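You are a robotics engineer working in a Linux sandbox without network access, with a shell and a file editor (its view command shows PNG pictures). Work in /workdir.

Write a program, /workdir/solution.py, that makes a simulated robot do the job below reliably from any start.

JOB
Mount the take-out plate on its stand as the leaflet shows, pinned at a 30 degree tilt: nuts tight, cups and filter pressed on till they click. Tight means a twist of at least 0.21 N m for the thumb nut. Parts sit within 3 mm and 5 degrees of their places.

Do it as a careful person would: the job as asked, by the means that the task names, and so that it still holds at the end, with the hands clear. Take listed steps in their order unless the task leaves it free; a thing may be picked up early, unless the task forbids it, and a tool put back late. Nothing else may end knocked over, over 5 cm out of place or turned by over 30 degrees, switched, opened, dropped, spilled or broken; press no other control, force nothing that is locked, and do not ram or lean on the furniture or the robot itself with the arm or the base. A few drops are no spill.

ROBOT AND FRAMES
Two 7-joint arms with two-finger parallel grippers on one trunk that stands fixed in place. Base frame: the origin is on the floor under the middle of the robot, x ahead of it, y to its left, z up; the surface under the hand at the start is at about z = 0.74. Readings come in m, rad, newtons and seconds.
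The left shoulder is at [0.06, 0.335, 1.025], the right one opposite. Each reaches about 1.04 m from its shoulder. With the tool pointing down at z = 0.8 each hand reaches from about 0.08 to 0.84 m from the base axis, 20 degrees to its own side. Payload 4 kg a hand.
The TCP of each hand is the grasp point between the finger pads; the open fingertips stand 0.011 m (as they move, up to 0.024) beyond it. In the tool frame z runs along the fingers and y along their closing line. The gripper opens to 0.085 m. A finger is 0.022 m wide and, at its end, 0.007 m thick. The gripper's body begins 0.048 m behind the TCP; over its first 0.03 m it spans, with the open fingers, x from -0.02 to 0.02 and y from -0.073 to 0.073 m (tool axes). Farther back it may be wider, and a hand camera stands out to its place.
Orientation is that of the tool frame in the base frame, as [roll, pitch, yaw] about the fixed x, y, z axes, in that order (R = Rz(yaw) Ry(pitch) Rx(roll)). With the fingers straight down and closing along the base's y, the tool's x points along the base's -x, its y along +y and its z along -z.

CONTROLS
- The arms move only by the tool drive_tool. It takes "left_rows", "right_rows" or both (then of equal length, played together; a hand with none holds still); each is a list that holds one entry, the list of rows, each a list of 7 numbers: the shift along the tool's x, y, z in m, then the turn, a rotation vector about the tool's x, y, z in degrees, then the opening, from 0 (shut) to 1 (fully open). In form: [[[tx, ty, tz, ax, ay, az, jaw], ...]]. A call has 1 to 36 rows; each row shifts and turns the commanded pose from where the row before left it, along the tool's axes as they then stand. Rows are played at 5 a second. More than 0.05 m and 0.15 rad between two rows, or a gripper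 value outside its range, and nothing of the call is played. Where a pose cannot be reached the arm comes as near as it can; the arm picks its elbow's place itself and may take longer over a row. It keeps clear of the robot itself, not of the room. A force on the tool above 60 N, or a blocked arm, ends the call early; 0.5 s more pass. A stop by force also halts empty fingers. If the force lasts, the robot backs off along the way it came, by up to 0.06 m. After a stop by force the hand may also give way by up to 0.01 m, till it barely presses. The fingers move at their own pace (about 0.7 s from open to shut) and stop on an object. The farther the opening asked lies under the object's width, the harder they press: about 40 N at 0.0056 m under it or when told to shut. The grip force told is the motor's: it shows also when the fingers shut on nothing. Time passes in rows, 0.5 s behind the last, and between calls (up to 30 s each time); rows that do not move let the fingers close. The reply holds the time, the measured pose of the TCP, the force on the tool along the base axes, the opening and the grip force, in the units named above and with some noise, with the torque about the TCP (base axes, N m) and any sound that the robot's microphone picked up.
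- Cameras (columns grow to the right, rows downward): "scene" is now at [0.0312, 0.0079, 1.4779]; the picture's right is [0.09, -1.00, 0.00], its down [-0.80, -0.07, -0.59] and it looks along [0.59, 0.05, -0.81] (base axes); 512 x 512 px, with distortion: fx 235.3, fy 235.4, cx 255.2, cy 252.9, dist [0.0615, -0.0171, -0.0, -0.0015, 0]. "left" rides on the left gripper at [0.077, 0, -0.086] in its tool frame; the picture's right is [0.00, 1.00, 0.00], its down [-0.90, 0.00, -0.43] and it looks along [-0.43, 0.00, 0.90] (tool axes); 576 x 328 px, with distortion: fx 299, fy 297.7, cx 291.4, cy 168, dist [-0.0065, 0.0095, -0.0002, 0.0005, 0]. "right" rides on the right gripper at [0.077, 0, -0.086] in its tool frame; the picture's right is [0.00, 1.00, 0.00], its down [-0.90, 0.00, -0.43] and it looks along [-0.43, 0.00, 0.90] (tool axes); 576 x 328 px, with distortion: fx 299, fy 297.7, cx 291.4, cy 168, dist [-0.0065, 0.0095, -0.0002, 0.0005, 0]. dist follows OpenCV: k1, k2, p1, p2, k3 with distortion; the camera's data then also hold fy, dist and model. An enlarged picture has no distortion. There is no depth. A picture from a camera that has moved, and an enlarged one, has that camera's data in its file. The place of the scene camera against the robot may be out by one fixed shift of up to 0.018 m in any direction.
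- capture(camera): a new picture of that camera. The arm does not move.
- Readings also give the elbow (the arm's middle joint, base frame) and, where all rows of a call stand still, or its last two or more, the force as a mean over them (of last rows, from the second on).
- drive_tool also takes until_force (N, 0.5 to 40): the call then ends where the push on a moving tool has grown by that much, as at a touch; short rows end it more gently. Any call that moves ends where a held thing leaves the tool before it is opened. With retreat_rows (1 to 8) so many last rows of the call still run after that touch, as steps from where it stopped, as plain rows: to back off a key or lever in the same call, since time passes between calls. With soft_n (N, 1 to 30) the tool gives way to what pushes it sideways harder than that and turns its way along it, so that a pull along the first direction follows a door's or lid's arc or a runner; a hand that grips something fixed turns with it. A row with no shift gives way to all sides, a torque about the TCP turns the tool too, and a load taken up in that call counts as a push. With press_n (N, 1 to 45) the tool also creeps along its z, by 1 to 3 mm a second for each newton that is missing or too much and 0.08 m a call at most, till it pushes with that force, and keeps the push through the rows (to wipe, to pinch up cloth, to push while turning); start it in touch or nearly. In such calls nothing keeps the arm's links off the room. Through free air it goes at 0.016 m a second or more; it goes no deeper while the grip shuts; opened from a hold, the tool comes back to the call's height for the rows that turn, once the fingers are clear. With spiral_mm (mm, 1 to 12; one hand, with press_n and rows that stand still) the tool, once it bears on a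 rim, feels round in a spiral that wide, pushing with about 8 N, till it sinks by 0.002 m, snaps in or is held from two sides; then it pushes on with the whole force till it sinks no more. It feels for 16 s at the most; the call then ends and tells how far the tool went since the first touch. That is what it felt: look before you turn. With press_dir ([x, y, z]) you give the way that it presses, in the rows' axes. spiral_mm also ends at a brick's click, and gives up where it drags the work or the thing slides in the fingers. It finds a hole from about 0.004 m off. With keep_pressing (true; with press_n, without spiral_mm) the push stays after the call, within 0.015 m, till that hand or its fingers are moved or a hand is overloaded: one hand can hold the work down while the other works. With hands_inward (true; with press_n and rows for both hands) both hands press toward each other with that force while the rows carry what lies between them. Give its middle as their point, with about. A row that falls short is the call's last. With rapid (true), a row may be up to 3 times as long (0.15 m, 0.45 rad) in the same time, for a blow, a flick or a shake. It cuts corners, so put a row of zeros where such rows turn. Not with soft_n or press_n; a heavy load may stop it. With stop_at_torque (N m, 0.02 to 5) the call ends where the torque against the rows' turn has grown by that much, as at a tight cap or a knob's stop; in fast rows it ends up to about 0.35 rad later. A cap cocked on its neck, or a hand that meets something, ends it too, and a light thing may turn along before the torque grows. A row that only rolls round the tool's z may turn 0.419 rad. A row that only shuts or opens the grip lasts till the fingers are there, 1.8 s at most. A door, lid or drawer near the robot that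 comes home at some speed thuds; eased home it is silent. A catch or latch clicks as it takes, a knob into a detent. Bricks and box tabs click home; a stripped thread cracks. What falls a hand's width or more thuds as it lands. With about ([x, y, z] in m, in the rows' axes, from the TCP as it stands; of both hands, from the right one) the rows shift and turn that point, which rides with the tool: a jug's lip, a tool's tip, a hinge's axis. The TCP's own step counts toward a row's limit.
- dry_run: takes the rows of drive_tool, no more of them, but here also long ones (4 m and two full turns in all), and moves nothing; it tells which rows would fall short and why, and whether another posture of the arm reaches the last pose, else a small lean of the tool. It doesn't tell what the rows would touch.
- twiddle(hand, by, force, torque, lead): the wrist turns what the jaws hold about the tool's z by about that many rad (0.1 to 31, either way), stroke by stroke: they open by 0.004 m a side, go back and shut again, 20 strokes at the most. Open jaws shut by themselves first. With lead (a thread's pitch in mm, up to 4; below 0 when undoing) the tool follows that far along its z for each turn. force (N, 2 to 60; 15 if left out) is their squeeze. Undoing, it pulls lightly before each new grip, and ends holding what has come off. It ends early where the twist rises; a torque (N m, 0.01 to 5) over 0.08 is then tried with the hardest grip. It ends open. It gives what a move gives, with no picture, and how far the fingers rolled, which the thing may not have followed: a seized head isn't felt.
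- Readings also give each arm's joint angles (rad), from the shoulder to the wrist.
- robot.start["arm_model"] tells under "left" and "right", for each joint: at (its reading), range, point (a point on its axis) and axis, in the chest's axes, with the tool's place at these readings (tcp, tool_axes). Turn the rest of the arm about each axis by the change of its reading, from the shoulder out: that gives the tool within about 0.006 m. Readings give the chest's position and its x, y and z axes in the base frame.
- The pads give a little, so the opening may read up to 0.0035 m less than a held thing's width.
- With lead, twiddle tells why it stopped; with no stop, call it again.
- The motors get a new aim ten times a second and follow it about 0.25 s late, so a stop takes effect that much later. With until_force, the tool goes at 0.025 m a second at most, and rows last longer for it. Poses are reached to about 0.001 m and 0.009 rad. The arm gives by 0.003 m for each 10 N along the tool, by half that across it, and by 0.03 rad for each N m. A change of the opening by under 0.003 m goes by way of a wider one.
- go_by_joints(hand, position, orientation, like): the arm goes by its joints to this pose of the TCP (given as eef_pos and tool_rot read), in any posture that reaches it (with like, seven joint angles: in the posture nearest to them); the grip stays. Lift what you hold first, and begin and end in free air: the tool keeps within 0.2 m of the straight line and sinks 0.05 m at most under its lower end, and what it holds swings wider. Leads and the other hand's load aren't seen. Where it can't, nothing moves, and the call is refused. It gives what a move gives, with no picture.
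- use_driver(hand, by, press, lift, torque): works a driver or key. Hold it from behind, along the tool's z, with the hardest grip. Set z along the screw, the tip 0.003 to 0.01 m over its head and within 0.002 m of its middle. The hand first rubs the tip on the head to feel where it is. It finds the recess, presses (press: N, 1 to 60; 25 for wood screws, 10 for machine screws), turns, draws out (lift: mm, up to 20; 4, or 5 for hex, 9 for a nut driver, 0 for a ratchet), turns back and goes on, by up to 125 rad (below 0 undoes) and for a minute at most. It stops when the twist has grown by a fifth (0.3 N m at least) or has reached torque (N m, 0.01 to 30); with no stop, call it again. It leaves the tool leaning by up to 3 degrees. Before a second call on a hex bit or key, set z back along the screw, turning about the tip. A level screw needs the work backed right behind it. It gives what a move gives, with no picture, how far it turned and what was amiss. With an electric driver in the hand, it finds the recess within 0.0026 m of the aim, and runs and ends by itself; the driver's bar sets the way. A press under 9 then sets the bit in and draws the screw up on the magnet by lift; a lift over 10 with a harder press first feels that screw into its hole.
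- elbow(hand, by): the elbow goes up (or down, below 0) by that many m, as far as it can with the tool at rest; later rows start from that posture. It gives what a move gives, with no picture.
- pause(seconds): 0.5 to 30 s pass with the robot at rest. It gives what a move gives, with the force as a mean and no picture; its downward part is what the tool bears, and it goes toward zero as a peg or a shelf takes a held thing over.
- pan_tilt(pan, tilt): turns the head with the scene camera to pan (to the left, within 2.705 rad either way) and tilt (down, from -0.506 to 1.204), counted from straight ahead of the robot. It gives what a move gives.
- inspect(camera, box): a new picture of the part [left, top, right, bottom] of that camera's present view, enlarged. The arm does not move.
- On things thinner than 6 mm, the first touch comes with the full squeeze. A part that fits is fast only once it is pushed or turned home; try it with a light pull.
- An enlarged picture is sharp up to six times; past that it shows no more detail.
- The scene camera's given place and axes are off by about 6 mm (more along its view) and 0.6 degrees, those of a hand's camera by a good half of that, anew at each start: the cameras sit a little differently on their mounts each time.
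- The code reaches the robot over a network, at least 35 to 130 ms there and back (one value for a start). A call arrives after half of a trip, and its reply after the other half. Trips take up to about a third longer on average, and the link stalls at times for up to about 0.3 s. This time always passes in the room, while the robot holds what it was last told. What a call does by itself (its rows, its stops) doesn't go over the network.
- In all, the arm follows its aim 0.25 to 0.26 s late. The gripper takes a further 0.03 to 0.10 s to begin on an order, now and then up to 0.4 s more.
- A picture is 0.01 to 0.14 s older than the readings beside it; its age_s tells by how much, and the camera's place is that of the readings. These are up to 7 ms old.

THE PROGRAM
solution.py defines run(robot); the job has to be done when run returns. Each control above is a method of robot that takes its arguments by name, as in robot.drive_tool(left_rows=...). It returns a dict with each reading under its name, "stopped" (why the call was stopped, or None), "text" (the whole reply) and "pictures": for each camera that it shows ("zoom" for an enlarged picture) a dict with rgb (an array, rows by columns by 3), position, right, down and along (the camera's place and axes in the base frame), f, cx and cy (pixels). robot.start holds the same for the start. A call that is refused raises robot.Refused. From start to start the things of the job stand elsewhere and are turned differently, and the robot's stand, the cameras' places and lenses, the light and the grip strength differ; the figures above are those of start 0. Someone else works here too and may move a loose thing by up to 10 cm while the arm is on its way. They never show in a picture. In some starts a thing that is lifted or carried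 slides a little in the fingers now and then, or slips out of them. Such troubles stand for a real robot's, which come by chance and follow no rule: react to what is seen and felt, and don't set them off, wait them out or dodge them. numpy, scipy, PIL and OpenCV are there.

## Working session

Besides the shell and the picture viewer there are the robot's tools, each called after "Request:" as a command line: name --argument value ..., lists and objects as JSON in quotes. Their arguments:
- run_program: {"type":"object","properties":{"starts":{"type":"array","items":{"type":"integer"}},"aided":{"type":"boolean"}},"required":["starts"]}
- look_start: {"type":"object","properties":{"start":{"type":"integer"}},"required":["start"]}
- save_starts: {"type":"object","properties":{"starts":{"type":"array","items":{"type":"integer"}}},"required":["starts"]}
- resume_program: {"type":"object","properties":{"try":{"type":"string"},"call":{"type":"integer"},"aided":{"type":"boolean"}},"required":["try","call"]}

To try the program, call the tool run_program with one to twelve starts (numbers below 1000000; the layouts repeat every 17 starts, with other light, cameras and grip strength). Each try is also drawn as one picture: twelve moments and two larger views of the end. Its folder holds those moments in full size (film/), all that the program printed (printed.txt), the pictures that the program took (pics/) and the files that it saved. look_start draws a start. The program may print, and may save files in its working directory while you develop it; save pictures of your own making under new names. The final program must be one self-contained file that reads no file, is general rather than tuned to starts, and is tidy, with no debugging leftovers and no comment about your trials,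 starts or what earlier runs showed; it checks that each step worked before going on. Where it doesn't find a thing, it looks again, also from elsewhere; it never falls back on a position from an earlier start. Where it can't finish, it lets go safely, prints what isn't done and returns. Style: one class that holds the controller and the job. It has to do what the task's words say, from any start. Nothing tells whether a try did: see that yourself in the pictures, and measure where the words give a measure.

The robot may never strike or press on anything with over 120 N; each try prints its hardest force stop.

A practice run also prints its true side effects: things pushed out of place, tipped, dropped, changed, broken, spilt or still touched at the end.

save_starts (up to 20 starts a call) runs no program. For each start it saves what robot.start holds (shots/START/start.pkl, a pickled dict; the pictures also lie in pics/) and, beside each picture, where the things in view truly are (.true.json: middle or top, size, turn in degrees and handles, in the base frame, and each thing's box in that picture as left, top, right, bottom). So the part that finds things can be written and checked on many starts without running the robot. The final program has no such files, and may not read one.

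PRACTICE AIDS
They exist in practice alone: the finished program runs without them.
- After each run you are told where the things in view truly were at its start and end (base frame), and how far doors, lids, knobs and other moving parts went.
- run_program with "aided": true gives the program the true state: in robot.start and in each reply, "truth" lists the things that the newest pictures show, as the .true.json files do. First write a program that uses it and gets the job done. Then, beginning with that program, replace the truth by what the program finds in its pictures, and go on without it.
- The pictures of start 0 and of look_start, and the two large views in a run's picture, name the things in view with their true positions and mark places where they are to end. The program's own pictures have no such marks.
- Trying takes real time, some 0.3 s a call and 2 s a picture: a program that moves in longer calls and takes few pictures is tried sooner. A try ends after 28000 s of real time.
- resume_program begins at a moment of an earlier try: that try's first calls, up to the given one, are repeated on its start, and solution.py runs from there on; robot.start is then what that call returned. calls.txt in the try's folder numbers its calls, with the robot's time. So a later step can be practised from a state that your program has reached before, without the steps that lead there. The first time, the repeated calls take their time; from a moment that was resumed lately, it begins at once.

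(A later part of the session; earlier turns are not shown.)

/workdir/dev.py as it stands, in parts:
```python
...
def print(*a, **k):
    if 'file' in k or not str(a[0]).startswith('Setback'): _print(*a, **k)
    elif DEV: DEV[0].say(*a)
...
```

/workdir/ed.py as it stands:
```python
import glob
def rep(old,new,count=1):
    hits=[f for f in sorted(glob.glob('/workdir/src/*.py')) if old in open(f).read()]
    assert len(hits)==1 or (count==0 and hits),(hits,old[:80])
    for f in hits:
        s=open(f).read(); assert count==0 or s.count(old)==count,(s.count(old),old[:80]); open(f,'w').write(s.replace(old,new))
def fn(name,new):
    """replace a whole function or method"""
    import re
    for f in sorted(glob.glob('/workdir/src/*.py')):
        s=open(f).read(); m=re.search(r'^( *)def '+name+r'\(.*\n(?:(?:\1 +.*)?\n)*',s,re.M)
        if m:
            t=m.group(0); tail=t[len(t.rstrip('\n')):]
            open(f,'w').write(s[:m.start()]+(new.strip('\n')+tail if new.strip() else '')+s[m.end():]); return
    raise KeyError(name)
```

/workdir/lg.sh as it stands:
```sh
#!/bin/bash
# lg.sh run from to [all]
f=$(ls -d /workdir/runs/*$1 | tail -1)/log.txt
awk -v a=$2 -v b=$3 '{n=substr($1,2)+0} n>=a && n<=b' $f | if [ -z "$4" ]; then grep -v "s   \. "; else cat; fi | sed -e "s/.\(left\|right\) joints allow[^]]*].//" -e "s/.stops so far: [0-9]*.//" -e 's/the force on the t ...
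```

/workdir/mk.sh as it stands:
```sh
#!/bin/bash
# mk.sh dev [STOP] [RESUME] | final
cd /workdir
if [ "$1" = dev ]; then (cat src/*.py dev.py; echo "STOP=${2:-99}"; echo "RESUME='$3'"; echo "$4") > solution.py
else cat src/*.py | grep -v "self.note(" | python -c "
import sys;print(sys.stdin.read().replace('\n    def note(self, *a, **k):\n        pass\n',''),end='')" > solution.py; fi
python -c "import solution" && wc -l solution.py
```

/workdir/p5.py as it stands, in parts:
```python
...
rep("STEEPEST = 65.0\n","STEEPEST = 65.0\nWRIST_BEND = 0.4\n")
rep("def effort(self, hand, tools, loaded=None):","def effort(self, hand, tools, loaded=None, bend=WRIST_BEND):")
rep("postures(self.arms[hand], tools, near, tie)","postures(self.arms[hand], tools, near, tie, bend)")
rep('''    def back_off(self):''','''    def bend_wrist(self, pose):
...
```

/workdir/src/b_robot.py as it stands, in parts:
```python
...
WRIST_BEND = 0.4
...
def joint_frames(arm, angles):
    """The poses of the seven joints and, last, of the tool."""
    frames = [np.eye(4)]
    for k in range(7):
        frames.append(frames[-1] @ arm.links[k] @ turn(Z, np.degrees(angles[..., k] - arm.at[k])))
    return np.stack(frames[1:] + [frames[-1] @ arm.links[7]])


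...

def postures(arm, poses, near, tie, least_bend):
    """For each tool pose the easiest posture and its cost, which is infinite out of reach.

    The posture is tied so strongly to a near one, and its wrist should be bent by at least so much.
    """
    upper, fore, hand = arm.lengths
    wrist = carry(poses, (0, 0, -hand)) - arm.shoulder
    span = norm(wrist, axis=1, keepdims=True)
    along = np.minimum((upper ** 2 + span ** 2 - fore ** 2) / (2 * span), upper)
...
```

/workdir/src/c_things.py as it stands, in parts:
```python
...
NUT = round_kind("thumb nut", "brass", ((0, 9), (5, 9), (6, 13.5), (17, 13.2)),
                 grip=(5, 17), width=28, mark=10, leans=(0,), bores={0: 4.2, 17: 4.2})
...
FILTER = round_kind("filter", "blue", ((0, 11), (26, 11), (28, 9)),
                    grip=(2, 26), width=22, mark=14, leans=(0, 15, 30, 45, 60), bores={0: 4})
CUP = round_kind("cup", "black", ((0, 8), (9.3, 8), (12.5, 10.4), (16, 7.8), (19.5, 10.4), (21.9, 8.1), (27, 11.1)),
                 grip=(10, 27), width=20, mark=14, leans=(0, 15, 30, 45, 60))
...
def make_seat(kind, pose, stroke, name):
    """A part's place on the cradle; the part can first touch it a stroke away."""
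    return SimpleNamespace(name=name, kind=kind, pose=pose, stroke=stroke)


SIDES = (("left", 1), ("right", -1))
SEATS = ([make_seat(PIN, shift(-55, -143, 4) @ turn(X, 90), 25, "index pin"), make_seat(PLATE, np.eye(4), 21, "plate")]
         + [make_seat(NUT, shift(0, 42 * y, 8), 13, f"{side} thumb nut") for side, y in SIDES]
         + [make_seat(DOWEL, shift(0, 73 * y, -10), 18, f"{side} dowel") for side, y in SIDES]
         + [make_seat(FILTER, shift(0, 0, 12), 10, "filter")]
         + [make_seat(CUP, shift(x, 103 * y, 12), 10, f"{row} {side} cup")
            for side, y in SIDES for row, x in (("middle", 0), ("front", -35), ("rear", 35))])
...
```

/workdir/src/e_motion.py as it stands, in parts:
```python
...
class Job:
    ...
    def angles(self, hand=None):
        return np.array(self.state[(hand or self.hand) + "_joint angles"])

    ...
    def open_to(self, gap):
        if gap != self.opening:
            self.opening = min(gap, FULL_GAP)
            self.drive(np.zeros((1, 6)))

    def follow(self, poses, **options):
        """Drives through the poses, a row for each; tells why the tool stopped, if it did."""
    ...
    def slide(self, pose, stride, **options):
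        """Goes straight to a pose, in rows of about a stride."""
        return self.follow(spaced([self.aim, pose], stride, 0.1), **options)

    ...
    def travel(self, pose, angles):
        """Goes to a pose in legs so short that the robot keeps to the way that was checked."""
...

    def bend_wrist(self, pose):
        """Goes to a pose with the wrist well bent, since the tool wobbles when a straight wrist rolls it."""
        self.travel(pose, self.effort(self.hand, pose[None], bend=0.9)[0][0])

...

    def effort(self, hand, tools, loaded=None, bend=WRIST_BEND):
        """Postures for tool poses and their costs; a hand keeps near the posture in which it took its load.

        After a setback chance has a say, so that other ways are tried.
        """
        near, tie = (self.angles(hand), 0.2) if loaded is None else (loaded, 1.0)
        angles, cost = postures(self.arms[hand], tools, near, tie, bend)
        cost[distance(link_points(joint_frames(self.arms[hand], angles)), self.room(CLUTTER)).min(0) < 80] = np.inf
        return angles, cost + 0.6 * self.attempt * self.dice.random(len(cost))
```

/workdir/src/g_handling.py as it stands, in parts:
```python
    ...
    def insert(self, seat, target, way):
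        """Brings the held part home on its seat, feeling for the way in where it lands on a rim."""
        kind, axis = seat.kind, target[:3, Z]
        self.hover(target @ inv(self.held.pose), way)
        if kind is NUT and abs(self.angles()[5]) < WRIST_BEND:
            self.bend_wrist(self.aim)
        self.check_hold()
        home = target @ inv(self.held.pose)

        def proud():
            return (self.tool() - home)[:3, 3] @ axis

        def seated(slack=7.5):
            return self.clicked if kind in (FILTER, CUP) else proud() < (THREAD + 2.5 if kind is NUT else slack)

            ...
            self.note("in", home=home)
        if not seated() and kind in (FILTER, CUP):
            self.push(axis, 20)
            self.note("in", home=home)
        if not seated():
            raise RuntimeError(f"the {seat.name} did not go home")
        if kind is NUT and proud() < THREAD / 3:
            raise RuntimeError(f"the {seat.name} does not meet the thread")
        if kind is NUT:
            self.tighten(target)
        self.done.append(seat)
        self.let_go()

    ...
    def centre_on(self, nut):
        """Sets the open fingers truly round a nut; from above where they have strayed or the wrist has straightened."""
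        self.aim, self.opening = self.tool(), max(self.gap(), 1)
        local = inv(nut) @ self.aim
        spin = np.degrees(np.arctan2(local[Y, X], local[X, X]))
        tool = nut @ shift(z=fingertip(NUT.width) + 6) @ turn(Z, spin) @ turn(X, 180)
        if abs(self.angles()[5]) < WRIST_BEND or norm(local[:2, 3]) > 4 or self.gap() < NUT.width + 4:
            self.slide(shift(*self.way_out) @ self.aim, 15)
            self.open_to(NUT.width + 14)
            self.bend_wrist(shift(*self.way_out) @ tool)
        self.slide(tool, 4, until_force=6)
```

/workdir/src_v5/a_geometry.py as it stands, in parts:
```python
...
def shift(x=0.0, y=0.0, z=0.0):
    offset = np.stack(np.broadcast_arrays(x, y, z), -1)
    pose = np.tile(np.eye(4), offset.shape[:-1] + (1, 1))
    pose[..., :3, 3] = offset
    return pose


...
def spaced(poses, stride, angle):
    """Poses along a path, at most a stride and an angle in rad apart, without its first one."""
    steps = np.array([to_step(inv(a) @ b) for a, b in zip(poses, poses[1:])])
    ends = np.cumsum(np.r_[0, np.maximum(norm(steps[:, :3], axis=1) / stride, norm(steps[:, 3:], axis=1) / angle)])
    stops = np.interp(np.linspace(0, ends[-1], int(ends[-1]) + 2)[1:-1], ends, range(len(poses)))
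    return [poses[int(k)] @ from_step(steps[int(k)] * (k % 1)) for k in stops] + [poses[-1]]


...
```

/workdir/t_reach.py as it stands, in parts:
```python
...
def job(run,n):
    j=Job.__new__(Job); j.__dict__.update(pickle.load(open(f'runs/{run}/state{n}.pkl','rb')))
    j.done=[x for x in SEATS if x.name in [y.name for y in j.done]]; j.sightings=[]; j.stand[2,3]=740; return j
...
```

```bash
cd /workdir && cat > p8.py <<'E'
from ed import *
rep("def effort(self, hand, tools, loaded=None, bend=WRIST_BEND):","def effort(self, hand, tools, loaded=None):")
rep("postures(self.arms[hand], tools, near, tie, bend)","postures(self.arms[hand], tools, near, tie)")
rep("def postures(arm, poses, near, tie, least_bend):","def postures(arm, poses, near, tie, least_bend=WRIST_BEND):")
fn('bend_wrist','''
    def bend_wrist(self):
        """Swings the elbow out, where that can be done, since the tool wobbles when a straight wrist rolls it."""
        pose = self.aim
        if abs(self.angles()[5]) < WRIST_BEND:
            with contextlib.suppress(RuntimeError):
                self.travel(pose, postures(self.arms[self.hand], pose[None], self.angles(), 0.05, 0.9)[0][0])
            self.slide(pose, 15)
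''')
rep('''        if kind is NUT and abs(self.angles()[5]) < WRIST_BEND:
            self.bend_wrist(self.aim)
''','''        if kind is NUT:
            self.bend_wrist()
''')
rep('''            self.slide(shift(*self.way_out) @ self.aim, 15)
            self.open_to(NUT.width + 14)
            self.bend_wrist(shift(*self.way_out) @ tool)
''','''            self.follow(spaced([self.aim, *shift(*self.way_out) @ [self.aim, tool]], 15, 0.1))
            self.open_to(NUT.width + 14)
            self.bend_wrist()
''')
rep('''SIDES = (("left", 1), ("right", -1))
''','''SIDES = (("left", 1), ("right", -1))
PLATE_PLAY = 0.5
''')
rep("make_seat(FILTER, shift(0, 0, 12)","make_seat(FILTER, shift(-PLATE_PLAY, 0, 12)")
rep("make_seat(CUP, shift(x, 103 * y, 12)","make_seat(CUP, shift(x - PLATE_PLAY, 103 * y, 12)")
E
python p8.py; ./mk.sh dev; python - <<'E'
from t_reach import *
np.set_printoptions(precision=2)
j=job('032_start121',9); arm=j.arms['right']
for q in ([0.9,0.5,1.5,2.3,-1.1,0.4,-3.0],[0.7,0.3,1.1,2.3,-0.2,0.2,-2.7],[-0.23,0.37,0.04,2.31,1.54,0.24,-2.39]):
    q=np.array(q); print(postures(arm,joint_frames(arm,q)[7][None],q,0.05,0.9))
E
./lg.sh 032_start134 138 146 all; ./lg.sh 032_start130 290 301 all
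```

```text
1796 solution.py
(array([[ 1.89, -0.64,  1.59,  2.27, -1.69, -1.07, -2.37]]), array([1.42]))
(array([[-1.18,  0.46, -1.31,  2.27,  1.36,  0.83,  2.03]]), array([1.38]))
(array([[-1.13,  0.76, -1.31,  2.31,  1.62,  1.04, -2.38]]), array([1.46]))
#138 499s . go_by l [706.4 408.7 1030.7] F [0.9 -0.1 -0.1] gap 84.9 
#139 503s . go_by l [189.8 669.6 1139.8] F [-1. 1.1 0.5] gap 84.9 
#140 504s . drive r [190.1 -670.1 1139.8] F [0.3 -0.5 0.1] gap 38.4 
#141 507s . go_by r [590.1 -396.4 830.5] F [-0.5 -0.2 -0.1] gap 38.4 
#142 507s again thumb nut S [-10.5 -396.2 8.5] tilt 0.0 score 1.07 moved [-0.2 -0.3 0. 0. 0. 0.] err [-0.2 -0.2 0.5] truetilt 0 priorerr [-0.1 -0.5 0.5] 
#143 509s . drive r [589.7 -395.9 800.3] F [0.6 0.4 -0.5] gap 38.4 
#144 511s . drive r [589.5 -395.8 770.] F [-0.1 0.7 0.] gap 38.4 {'until_force': 6} 
#145 512s . drive r [589.4 -395.8 769.9] F [-0.7 -1.2 -0.1] gap 0.2 
#145 512s Setback: the fingers did not close on the part.
#146 513s . drive r [589.4 -395.8 769.9] F [0. 0.6 0.3] gap 6.0 
#291 1040s examine cup S [-45.1 329.1 13.5] tilt 179.9 score 0.82 err [0.1 0.3 0.5] truetilt 180 
#291 1040s plan right rest [-57.9 -347. 10.] up 0 [inf inf inf inf 40.6 39.9 36.6 36.6 inf inf] lean 120 part in tool [4.3 0. 19.9]
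#292 1053s . go_by l [189.1 670. 1139.9] F [0. -1. 0.2] gap 85.3 
#293 1054s . drive r [190.2 -669.8 1139.7] F [-0.9 -0.3 -0.2] gap 25.8 
#294 1058s . go_by r [624.3 -474.3 1025.1] F [-0.3 0. 0.4] gap 25.8 
#295 1062s . go_by r [477.2 206.2 983.6] F [0.6 -0.7 -0.3] gap 25.8 
#296 1064s . go_by r [501.9 237.3 822.7] F [0.2 -0.1 0.1] gap 25.8 
#297 1064s again cup S [-45.1 329.5 13.5] tilt 179.9 score 1.19 moved [0.3 -0.3 -0. 0. 0. -0.] err [-0. 0.7 0.5] truetilt 180 priorerr [0.1 0.3 0.5] 
#298 1065s . drive r [523.8 274.9 797.9] F [-0.1 -0.1 -0.1] gap 25.8 
#299 1068s . drive r [545.2 312.4 773.7] F [-0.2 1.1 -0.3] gap 25.8 {'until_force': 6} 
#300 1070s . drive r [545.2 312.3 773.3] F [0.4 -0.2 -0.8] gap 0.1 
#300 1070s Setback: the fingers did not close on the part.
#301 1071s . drive r [545.3 312.4 774.2] F [0.1 -0.7 0.8] gap 11.3 
```

```bash
cd /workdir && cat mk.sh && ls && wc -l src/* && ./mk.sh dev && python -c "import ast;ast.parse(open('solution.py').read())"
```

```text
#!/bin/bash
# mk.sh dev [STOP] [RESUME] | final
cd /workdir
if [ "$1" = dev ]; then (cat src/*.py dev.py; echo "STOP=${2:-99}"; echo "RESUME='$3'"; echo "$4") > solution.py
else cat src/*.py | grep -v "self.note(" | python -c "
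import sys;print(sys.stdin.read().replace('\n    def note(self, *a, **k):\n        pass\n',''),end='')" > solution.py; fi
python -c "import solution" && wc -l solution.py
an.sh
ba.py
cups.py
cups2.py
dev.py
devlib.py
e1.py
e2.py
e3.py
e4.py
e5.py
e6.py
e7.py
ed.py
ex.pkl
f1.txt
f2.txt
fake.py
fit_parts.py
fit_stand.py
fit_stand2.py
fk.sh
gather.py
gv.py
ho.pkl
ho2.pkl
lab.py
leaflets.pkl
lg.sh
mk.sh
mont.py
mounts.pkl
mounts_ref.pkl
nuts.pkl
p1.py
p2.py
p3.py
p4.py
p5.py
p6.py
p7.py
p8.py
parts_look.pkl
parts_zoom.pkl
pics
rec.py
runs
sh.py
shots
solution.py
src
src_v1
src_v2
src_v3
src_v4
src_v5
standpar.pkl
start0
t_cal.py
t_cal2.py
t_chain.py
t_chain2.py
t_col.py
t_gather.py
t_gather2.py
t_guess.py
t_hold.py
t_hold2.py
t_hold3.py
t_kin.py
t_leaf.py
t_leaf2.py
t_mod.py
t_nut.py
t_ov.py
t_part.py
t_part2.py
t_pin.py
t_plan.py
t_prof.py
t_q6.py
t_r4.py
t_reach.py
t_reach2.py
t_reach3.py
t_seat.py
t_show.py
t_tilt.py
t_tilt2.py
t_tone.py
t_x.py
tri.py
truths.py
tw.sh
v
x1.py
x2.py
x3.py
  135 src/a_geometry.py
  118 src/b_robot.py
  142 src/c_things.py
  471 src/d_vision.py
  253 src/e_motion.py
  183 src/f_looking.py
  256 src/g_handling.py
  151 src/h_job.py
 1709 total
1796 solution.py
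```

```bash
cd /workdir && cat src/a_geometry.py src/b_robot.py src/c_things.py
```

```text
"""Mounts the take-out plate on its stand, pinned at 30 degrees, in the leaflet's order.

Lengths are in mm, angles in degrees (joint angles in rad), poses are 4 x 4 matrices.
The stand's frame lies on the table under the pivot: x away from the robot, y to its left.
A part's frame lies at the end that goes in first, with z along the part.
"""
import contextlib
import heapq
import itertools
import re
from functools import partial
from types import SimpleNamespace

import cv2
import numpy as np
from numpy.linalg import inv, norm
from scipy.spatial.transform import Rotation

X, Y, Z = 0, 1, 2
HANDS = ("left", "right")
UP = np.array([0.0, 0.0, 1.0])


# ---------------------------------------------------------------- poses and solids

def unit(v):
    return v / np.maximum(norm(v, axis=-1, keepdims=True), 1e-9)


def shift(x=0.0, y=0.0, z=0.0):
    offset = np.stack(np.broadcast_arrays(x, y, z), -1)
    pose = np.tile(np.eye(4), offset.shape[:-1] + (1, 1))
    pose[..., :3, 3] = offset
    return pose


def turn(axis, degrees):
    angle = np.radians(degrees)
    pose = np.tile(np.eye(4), np.shape(angle) + (1, 1))
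    i, j = (axis + 1) % 3, (axis + 2) % 3
    pose[..., i, i] = pose[..., j, j] = np.cos(angle)
    pose[..., j, i], pose[..., i, j] = np.sin(angle), -np.sin(angle)
    return pose


def placed(position, rotation):
    pose = shift(*position)
    pose[:3, :3] = rotation.as_matrix()
    return pose


def pointing(position, axis):
    """A pose with its z along the axis and its y level."""
    axis = unit(np.asarray(axis, float))
    azimuth, slope = np.degrees([np.arctan2(axis[Y], axis[X]), np.arccos(np.clip(axis[Z], -1, 1))])
    return shift(*position) @ turn(Z, azimuth) @ turn(Y, slope)


def from_step(step):
    """The pose for a shift and a rotation vector in rad."""
    return placed(step[:3], Rotation.from_rotvec(step[3:]))


def to_step(pose):
    return np.r_[pose[:3, 3], Rotation.from_matrix(pose[:3, :3]).as_rotvec()]


def apart(a, b):
    """How far two poses differ, with a degree counted as half a mm."""
    return norm(to_step(inv(a) @ b) * (1, 1, 1, 29, 29, 29))


def spaced(poses, stride, angle):
    """Poses along a path, at most a stride and an angle in rad apart, without its first one."""
    steps = np.array([to_step(inv(a) @ b) for a, b in zip(poses, poses[1:])])
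    ends = np.cumsum(np.r_[0, np.maximum(norm(steps[:, :3], axis=1) / stride, norm(steps[:, 3:], axis=1) / angle)])
    stops = np.interp(np.linspace(0, ends[-1], int(ends[-1]) + 2)[1:-1], ends, range(len(poses)))
    return [poses[int(k)] @ from_step(steps[int(k)] * (k % 1)) for k in stops] + [poses[-1]]


def carry(pose, points):
    """Points (n x 3, or one) of a pose's frame, in the frame that the pose is given in."""
    points = np.asarray(points, float)
    moved = np.atleast_2d(points) @ np.swapaxes(pose[..., :3, :3], -1, -2) + pose[..., None, :3, 3]
    return moved[..., 0, :] if points.ndim == 1 else moved


def angle_between(a, b):
    return np.degrees(np.arccos(np.clip((unit(a) * unit(b)).sum(-1), -1, 1)))


def grid(*values):
    """All combinations of the values, one column for each."""
    return np.array(list(itertools.product(*values)), float)


def block(pose, low, high, rounding=0.0):
    """A box whose upright edges are rounded."""
    low, high = np.array(low, float), np.array(high, float)
    return SimpleNamespace(pose=pose @ shift(*(low + high) / 2), half=abs(high - low) / 2, rounding=rounding)


def drum(pose, radius, bottom, top):
    return block(pose, (-radius, -radius, bottom), (radius, radius, top), radius)


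def distance(points, solids):
    """How far each point is from the nearest solid; below zero inside."""
    flat = points.reshape(-1, 3).astype(np.float32)
    least = np.full(len(flat), 1e4, np.float32)
    for solid in solids:
        pose, (a, b, c) = solid.pose.astype(np.float32), solid.half.astype(np.float32)
        x, y, z = abs(pose[:3, :3].T @ (flat - pose[:3, 3]).T)
        side = outside(x - a + solid.rounding, y - b + solid.rounding) - solid.rounding
        least = np.minimum(least, outside(side, z - c))
    return least.reshape(points.shape[:-1])


def outside(a, b):
    return np.sqrt(np.maximum(a, 0) ** 2 + np.maximum(b, 0) ** 2) + np.minimum(np.maximum(a, b), 0)


def hidden(points, eyes, solids):
    """Whether a solid, taken as a box, lies between each point and its eye."""
    covered = np.zeros(np.broadcast_shapes(np.shape(points), np.shape(eyes))[:-1], bool)
    for solid in solids:
        start = carry(inv(solid.pose), points)
        ray = carry(inv(solid.pose), eyes) - start + 1e-9
        half = solid.half - 1
        first, second = (-half - start) / ray, (half - start) / ray
        enters, leaves = np.minimum(first, second).max(-1), np.maximum(first, second).min(-1)
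        covered |= (enters < leaves) & (leaves > 0) & (enters < 1)
    return covered


# ---------------------------------------------------------------- the robot's body

FULL_GAP = 85.0
CAMERA_MOUNT = shift(77, 0, -86) @ turn(Z, 90) @ turn(X, -25.5)
HEAD_POLE = drum(np.eye(4), 70, 0, 1600)
STEEPEST = 65.0
WRIST_BEND = 0.4
SWIVELS = np.radians(np.arange(-75, 76, 15))


def fingertip(gap):
    """How far the fingertips stand beyond the TCP."""
    return np.sqrt(57.5 ** 2 - (gap / 2 - 5.5) ** 2) - 33


def hand_balls(gap):
    """Balls (x, y, z, radius) that cover the fingers, the gripper, its camera and the wrist."""
    half, tip = gap / 2, fingertip(gap)
    finger = [(x, half + y, tip, 0) for x in (-11, 0, 11) for y in (0, 7)]
    finger += [(x, half + y, tip - z, 3.5) for x in (-8, 0, 8) for y, z in ((3.5, 4), (11, 8))]
    finger += [(x, half + 7.5, tip - z, 7) for x in (-5, 5) for z in (14, 22, 30, 39)]
    finger += [(x, half + 13, tip - 52, 14) for x in (-5, 5)]
    finger += list(np.linspace((0, half + 13, tip - 52, 16), (0, 44 + half / 5, -75, 22), 4)[1:])
    finger += [(0, 20, -72, 24), (58, 26, -155, 28)]
    body = [(0, 0, -110, 44), (0, 0, -145, 46), (79, 0, -99, 27), (50, 0, -115, 20), (-38, 0, -102, 25),
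            (0, 0, -190, 50), (0, 0, -245, 52), (0, 0, -310, 70)]
    return np.vstack([finger, np.array(finger) * (1, -1, 1, 1), body])


def finger_solids(tool, gap):
    """The fingers as their own hand's camera sees them."""
    half, tip = gap / 2, fingertip(gap)
    boxes = [((-11.7, half - 0.5, tip - 45), (11.7, half + 8, tip + 0.7)), ((-12, half, tip - 45), (9, half + 14, tip - 6)),
             ((-15, half, -60), (15, half + 30, tip - 39)), ((-20, 0, -70), (20, 75, tip - 55))]
    return [block(tool @ turn(Z, side), *box) for side in (0, 180) for box in boxes]


def make_arm(model, chest, tool):
    """An arm's chain of joints from the robot's own account of it."""
    points = carry(chest, 1000 * np.array(model["point"]))
    axes = unit(np.array(model["axis"]) @ chest[:3, :3].T)
    joints = [np.eye(4)] + [pointing(p, a) for p, a in zip(points, axes)] + [tool]
    spans = (np.diff([points[0], points[1], points[3], points[5], tool[:3, 3]], axis=0) * axes[::2]).sum(1)
    signs = np.ones(7)
    signs[::2] = np.sign(spans)
    chain = np.eye(4)
    for k, angle in enumerate(np.degrees(signs * model["at"])):
        chain = chain @ turn(Y if k % 2 else Z, angle)
    rest = inv(chain) @ tool
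    return SimpleNamespace(links=[inv(a) @ b for a, b in zip(joints, joints[1:])], at=np.array(model["at"]),
                           limits=np.array(model["range"]).T, shoulder=points[0] + spans[0] * axes[0],
                           lengths=abs(spans[1:]), signs=signs, roll=np.arctan2(rest[Y, X], rest[X, X]))


def joint_frames(arm, angles):
    """The poses of the seven joints and, last, of the tool."""
    frames = [np.eye(4)]
    for k in range(7):
        frames.append(frames[-1] @ arm.links[k] @ turn(Z, np.degrees(angles[..., k] - arm.at[k])))
    return np.stack(frames[1:] + [frames[-1] @ arm.links[7]])


def solve_joints(arm, pose, angles):
    """Joint angles near the given ones that bring the tool as near as they can to the pose."""
    for _ in range(15):
        frames = joint_frames(arm, angles)
        local = inv(frames[7]) @ frames[:7]
        jacobian = np.hstack([np.cross(local[:, :3, 3], local[:, :3, Z]), 300 * local[:, :3, Z]]).T
        miss = to_step(inv(frames[7]) @ pose) * (1, 1, 1, 300, 300, 300)
        step = jacobian.T @ np.linalg.solve(jacobian @ jacobian.T + 200 * np.eye(6), miss)
        angles = np.clip(angles + step / max(1, 4 * abs(step).max()), arm.limits[0] + 0.1, arm.limits[1] - 0.1)
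    return angles


def postures(arm, poses, near, tie, least_bend=WRIST_BEND):
    """For each tool pose the easiest posture and its cost, which is infinite out of reach.

    The posture is tied so strongly to a near one, and its wrist should be bent by at least so much.
    """
    upper, fore, hand = arm.lengths
    wrist = carry(poses, (0, 0, -hand)) - arm.shoulder
    span = norm(wrist, axis=1, keepdims=True)
    along = np.minimum((upper ** 2 + span ** 2 - fore ** 2) / (2 * span), upper)
    side = unit(np.cross(wrist, UP))
    bend = np.cos(SWIVELS)[:, None, None] * np.cross(side, unit(wrist)) + np.sin(SWIVELS)[:, None, None] * side
    elbow = along * unit(wrist) + np.sqrt(upper ** 2 - along ** 2) * bend
    chain, angles = np.eye(4), []
    for link in (unit(elbow), unit(wrist - elbow), poses[:, :3, Z], poses[:, :3, X]):
        x, y, z = np.moveaxis((link[..., None, :] @ chain[..., :3, :3])[..., 0, :], -1, 0)
        angles += [np.arctan2(y, x), np.arccos(np.clip(z, -1, 1))]
        chain = chain @ turn(Z, np.degrees(angles[-2])) @ turn(Y, np.degrees(angles[-1]))
    angles = np.stack(angles[:6] + [angles[6] - arm.roll], -1)
    for k in (1, 5):
        flipped = angles.copy()
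        flipped[..., k] *= -1
        flipped[..., [k - 1, k + 1]] += np.pi
        angles = np.concatenate([angles, flipped])
    angles = (angles * arm.signs + np.pi) % (2 * np.pi) - np.pi
    room = np.minimum(angles - arm.limits[0], arm.limits[1] - angles)
    cost = (6 * (np.maximum(0.55 - room, 0) ** 2).sum(-1) + 0.6 * np.tile(SWIVELS, 4)[:, None] ** 2
            + 3 * np.maximum(least_bend - abs(angles[..., 5]), 0) + 0.08 * (angles[..., [2, 4]] ** 2).sum(-1)
            + tie * norm((angles - near) * (1, 1, 1, 1, 1, 1, 0.5), axis=-1))
    cost[(room.min(-1) < 0.15) | (abs(angles[..., [2, 4]]).max(-1) > 2)] = np.inf
    best, each = cost.argmin(0), np.arange(len(poses))
    return angles[best, each], cost[best, each]


def clearance(poses, balls, solids):
    """How far from the solids each ball is that rides with each pose."""
    return distance(carry(poses, balls[:, :3]), solids) - balls[:, 3]


def link_points(frames):
    """Points along the upper arm and the forearm."""
    shoulder, elbow, wrist = frames[[1, 3, 5]][..., :3, 3]
    return np.concatenate([np.linspace(shoulder, elbow, 6), np.linspace(elbow, wrist, 5)[1:]])


# ---------------------------------------------------------------- the things of the job

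TABLE = 740.0
SUPPORTS = TABLE + np.array([0, 10])
TRAYS, CLUTTER, LIFT = 20.0, 40.0, 60.0
TILT = 30.0
PIVOT = shift(z=95)
GREEN_BOXES = [((-80, -170, 0), (60, 170, 12)), ((-75, -156, 12), (35, -140, 115)), ((-35, 140, 12), (35, 156, 115))]
CRADLE_BOXES = [((-26, -138, -14), (26, 138, 0)), ((-68, -168, -8), (14, -158, 16)),
                ((-20, 126, 0), (20, 138, 18)), ((-20, -138, 0), (20, -126, 18))]
BOLTS = shift(*grid((-62, 42), (-110, 110), (12,)).T)
LEVER = shift(0, 165, -4) @ turn(Y, 18)
KNOB, KNOB_WIDTH = ((80, 6), (87, 11.5), (111, 11.5), (118, 7.5)), 24.0
THREAD, PITCH = 8.0, 1.25
TWISTS = (0.3,) * 8 + (0.28, 0.27, 0.26, 0.25, 0.24, 0.24)
LEAFLET_LEAN = turn(Y, 28)


def cradle_on(stand, tilt):
    """The middle of the cradle's top face."""
    return stand @ PIVOT @ turn(Y, -tilt) @ shift(z=-4)


def stand_solids(stand, tilt):
    """The stand with its cradle and studs; the lever comes last."""
    cradle = cradle_on(stand, tilt)
    return ([block(stand, *box) for box in GREEN_BOXES] + [block(cradle, *box) for box in CRADLE_BOXES]
            + [drum(cradle @ shift(y=y), 4, 0, 21) for y in (-42, 42)]
            + [drum(stand @ bolt, 5, 0, 5) for bolt in BOLTS]
            + [drum(cradle @ LEVER, 12.5, -12, 119)])


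def round_kind(name, colour, profile, grip, width, mark, leans, bores=(), credible=0.55):
    """A round part by its (height, radius) profile.

    It is gripped between two heights, with the tool leaning from its axis by one of the leans when it is fitted.
    Its colour shows most at the height of its mark. A fit to pictures counts from the credible score on.
    """
    return SimpleNamespace(name=name, colour=colour, profile=profile, grip=grip, width=width, mark=mark, leans=leans,
                           bores=dict(bores), credible=credible, length=profile[-1][0], radius=max(r for _, r in profile))


PIN = round_kind("index pin", "red", ((0, 3), (2, 4), (25, 4), (25, 10.2), (51.5, 10.2), (53, 8.6)),
                 grip=(25, 53), width=20, mark=39, leans=(75, 90, 60, 45))
NUT = round_kind("thumb nut", "brass", ((0, 9), (5, 9), (6, 13.5), (17, 13.2)),
                 grip=(5, 17), width=28, mark=10, leans=(0,), bores={0: 4.2, 17: 4.2})
DOWEL = round_kind("dowel", "grey", ((0, 3), (2, 4), (18, 4), (18, 7), (34, 7)),
                   grip=(18, 34), width=14, mark=32, leans=(0, 15, 30, 45, 60), credible=0.45)
FILTER = round_kind("filter", "blue", ((0, 11), (26, 11), (28, 9)),
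                    grip=(2, 26), width=22, mark=14, leans=(0, 15, 30, 45, 60), bores={0: 4})
CUP = round_kind("cup", "black", ((0, 8), (9.3, 8), (12.5, 10.4), (16, 7.8), (19.5, 10.4), (21.9, 8.1), (27, 11.1)),
                 grip=(10, 27), width=20, mark=14, leans=(0, 15, 30, 45, 60))
PLATE = SimpleNamespace(name="plate", colour="grey", width=54, mark=8, leans=(0,), credible=0.6, length=8, radius=130)
PLATE_RIM = np.array([(27, -58), (27, 58), (50, 86), (50, 119), (-50, 119), (-50, 86),
                      (-27, 58), (-27, -58), (-50, -86), (-50, -119), (50, -119), (50, -86)], float)
NIPPLES = np.vstack([(0, 0, 12), grid((-35, 0, 35), (-103, 103), (12,))])
PLATE_BALLS = np.vstack([grid((-45, 0, 45), (-114, -88, 88, 114), (4,), (7,)), grid((-23, 23), (-55, 0, 55), (4,), (5,))])


def make_seat(kind, pose, stroke, name):
    """A part's place on the cradle; the part can first touch it a stroke away."""
    return SimpleNamespace(name=name, kind=kind, pose=pose, stroke=stroke)


SIDES = (("left", 1), ("right", -1))
PLATE_PLAY = 0.5
SEATS = ([make_seat(PIN, shift(-55, -143, 4) @ turn(X, 90), 25, "index pin"), make_seat(PLATE, np.eye(4), 21, "plate")]
         + [make_seat(NUT, shift(0, 42 * y, 8), 13, f"{side} thumb nut") for side, y in SIDES]
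         + [make_seat(DOWEL, shift(0, 73 * y, -10), 18, f"{side} dowel") for side, y in SIDES]
         + [make_seat(FILTER, shift(-PLATE_PLAY, 0, 12), 10, "filter")]
         + [make_seat(CUP, shift(x - PLATE_PLAY, 103 * y, 12), 10, f"{row} {side} cup")
            for side, y in SIDES for row, x in (("middle", 0), ("front", -35), ("rear", 35))])
KINDS = (PIN, PLATE, NUT, DOWEL, FILTER, CUP)


def part_solids(kind, pose):
    if kind is PLATE:
        ends = [block(pose @ turn(Z, end), (-half, start, 0), (half, 119, 8))
                for end in (0, 180) for half, start in ((27, 0), (39, 64), (50, 78))]
        return ends + [drum(pose @ shift(*p), r, -4, top) for p in NIPPLES for r, top in ((8, 0), (4, 10))]
    return [drum(pose, kind.profile[1][1], 0, kind.length), drum(pose, kind.radius, kind.grip[0], kind.length)]


def part_balls(kind, pose):
    balls = PLATE_BALLS if kind is PLATE else np.array([(0, 0, z, r) for z, r in kind.profile])
    return np.c_[carry(pose, balls[:, :3]), balls[:, 3]]


def holds(kind, leans, shank=False):
    """Ways to hold a part, or only its shank: the tool's poses in its frame, their leans from its axis, and their costs."""
    if kind is PLATE:
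        poses = shift(z=fingertip(kind.width) + np.array([0, 2.5])) @ turn(Z, 90) @ turn(Y, 180)
        return SimpleNamespace(poses=poses, leans=np.zeros(2), costs=np.array([0, 4]), width=kind.width)
    span, width = ((0, kind.grip[0]), 2 * kind.profile[1][1]) if shank else (kind.grip, kind.width)
    lean, bite, aside = grid(np.unique(np.outer(leans, (-1, 1))), range(-4, 9, 2), range(-9, 10, 3)).T
    poses = shift(z=np.mean(span)) @ turn(Y, 180 - lean) @ shift(aside, 0, bite - fingertip(width))

    def clasped(heights):
        x, _, z = np.moveaxis(carry(inv(poses), np.linspace(*heights, 20)[:, None] * UP), -1, 0)
        return np.clip(np.minimum(11 - abs(x), fingertip(width) - z) / 6, 0, 1).mean(1) * np.ptp(heights)

    costs = np.maximum(min(np.ptp(span), 18) - 3 - clasped(span), 0) / 3 + 1.5 * np.maximum(6 - clasped(span), 0)
    costs += abs(aside) / 9 + abs(abs(lean) - kind.leans[0]) / 20
    keep = (clasped(span) > 3) & ((lean != 0) | (aside == 0)) & (clasped(kind.grip) * shank == 0)
    return SimpleNamespace(poses=poses[keep], leans=lean[keep], costs=costs[keep], width=width)


def stances(kind):
    """A round part's poses on the ground: standing, lying on either side, the same with room for a fingertip, upside down."""
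    lying = shift(z=kind.width / 2) @ turn(Y, 90) @ turn(Z, [0, 180]) @ shift(z=-kind.mark)
    return np.array([np.eye(4), *lying, *shift(z=8) @ lying, shift(z=kind.length) @ turn(Y, 180)])


def workable(tools, width):
    """Whether the hand comes from above and keeps off the ground, at tool poses over the ground."""
    balls = hand_balls(width + 10)
    lowest = (carry(tools, balls[:, :3])[..., Z] - 1.1 * balls[:, 3]).min(-1)
    return (lowest > 2) & (angle_between(tools[..., :3, Z], -UP) < STEEPEST)


def lifting(directions):
    """Ways off the ground along the directions."""
    return LIFT * directions / np.maximum(directions[..., 2:], 0.6)


def righting_holds(kind):
    """The best holds, one for each lean, that take a lying part so that it can be stood up or, the pin, fitted."""
    grips = holds(kind, range(30, 91, 15))
    order = np.argsort(grips.costs)
    suits = workable(stances(kind) @ grips.poses[order, None], kind.width)
    order = order[suits[:, 1:3].any(1) & (suits[:, 0] | (kind is PIN))]
    return grips.poses[order[np.unique(grips.leans[order], return_index=True)[1]]]


def end_holds(kind):
    """Ways to hold a lying part between its two ends, for when there is no room for a finger at its side."""
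    lean, side, bite, aside = grid(range(-60, 61, 15), (-90, 90), (3, 5, 8), (-7, 0, 7)).T
    poses = (shift(z=kind.length / 2) @ turn(Z, lean) @ turn(Y, 90) @ turn(Z, side)
             @ shift(aside, 0, bite - fingertip(kind.length)))
    return SimpleNamespace(poses=poses, leans=lean, costs=16 - bite / 2 + abs(aside) / 5, width=kind.length)
```

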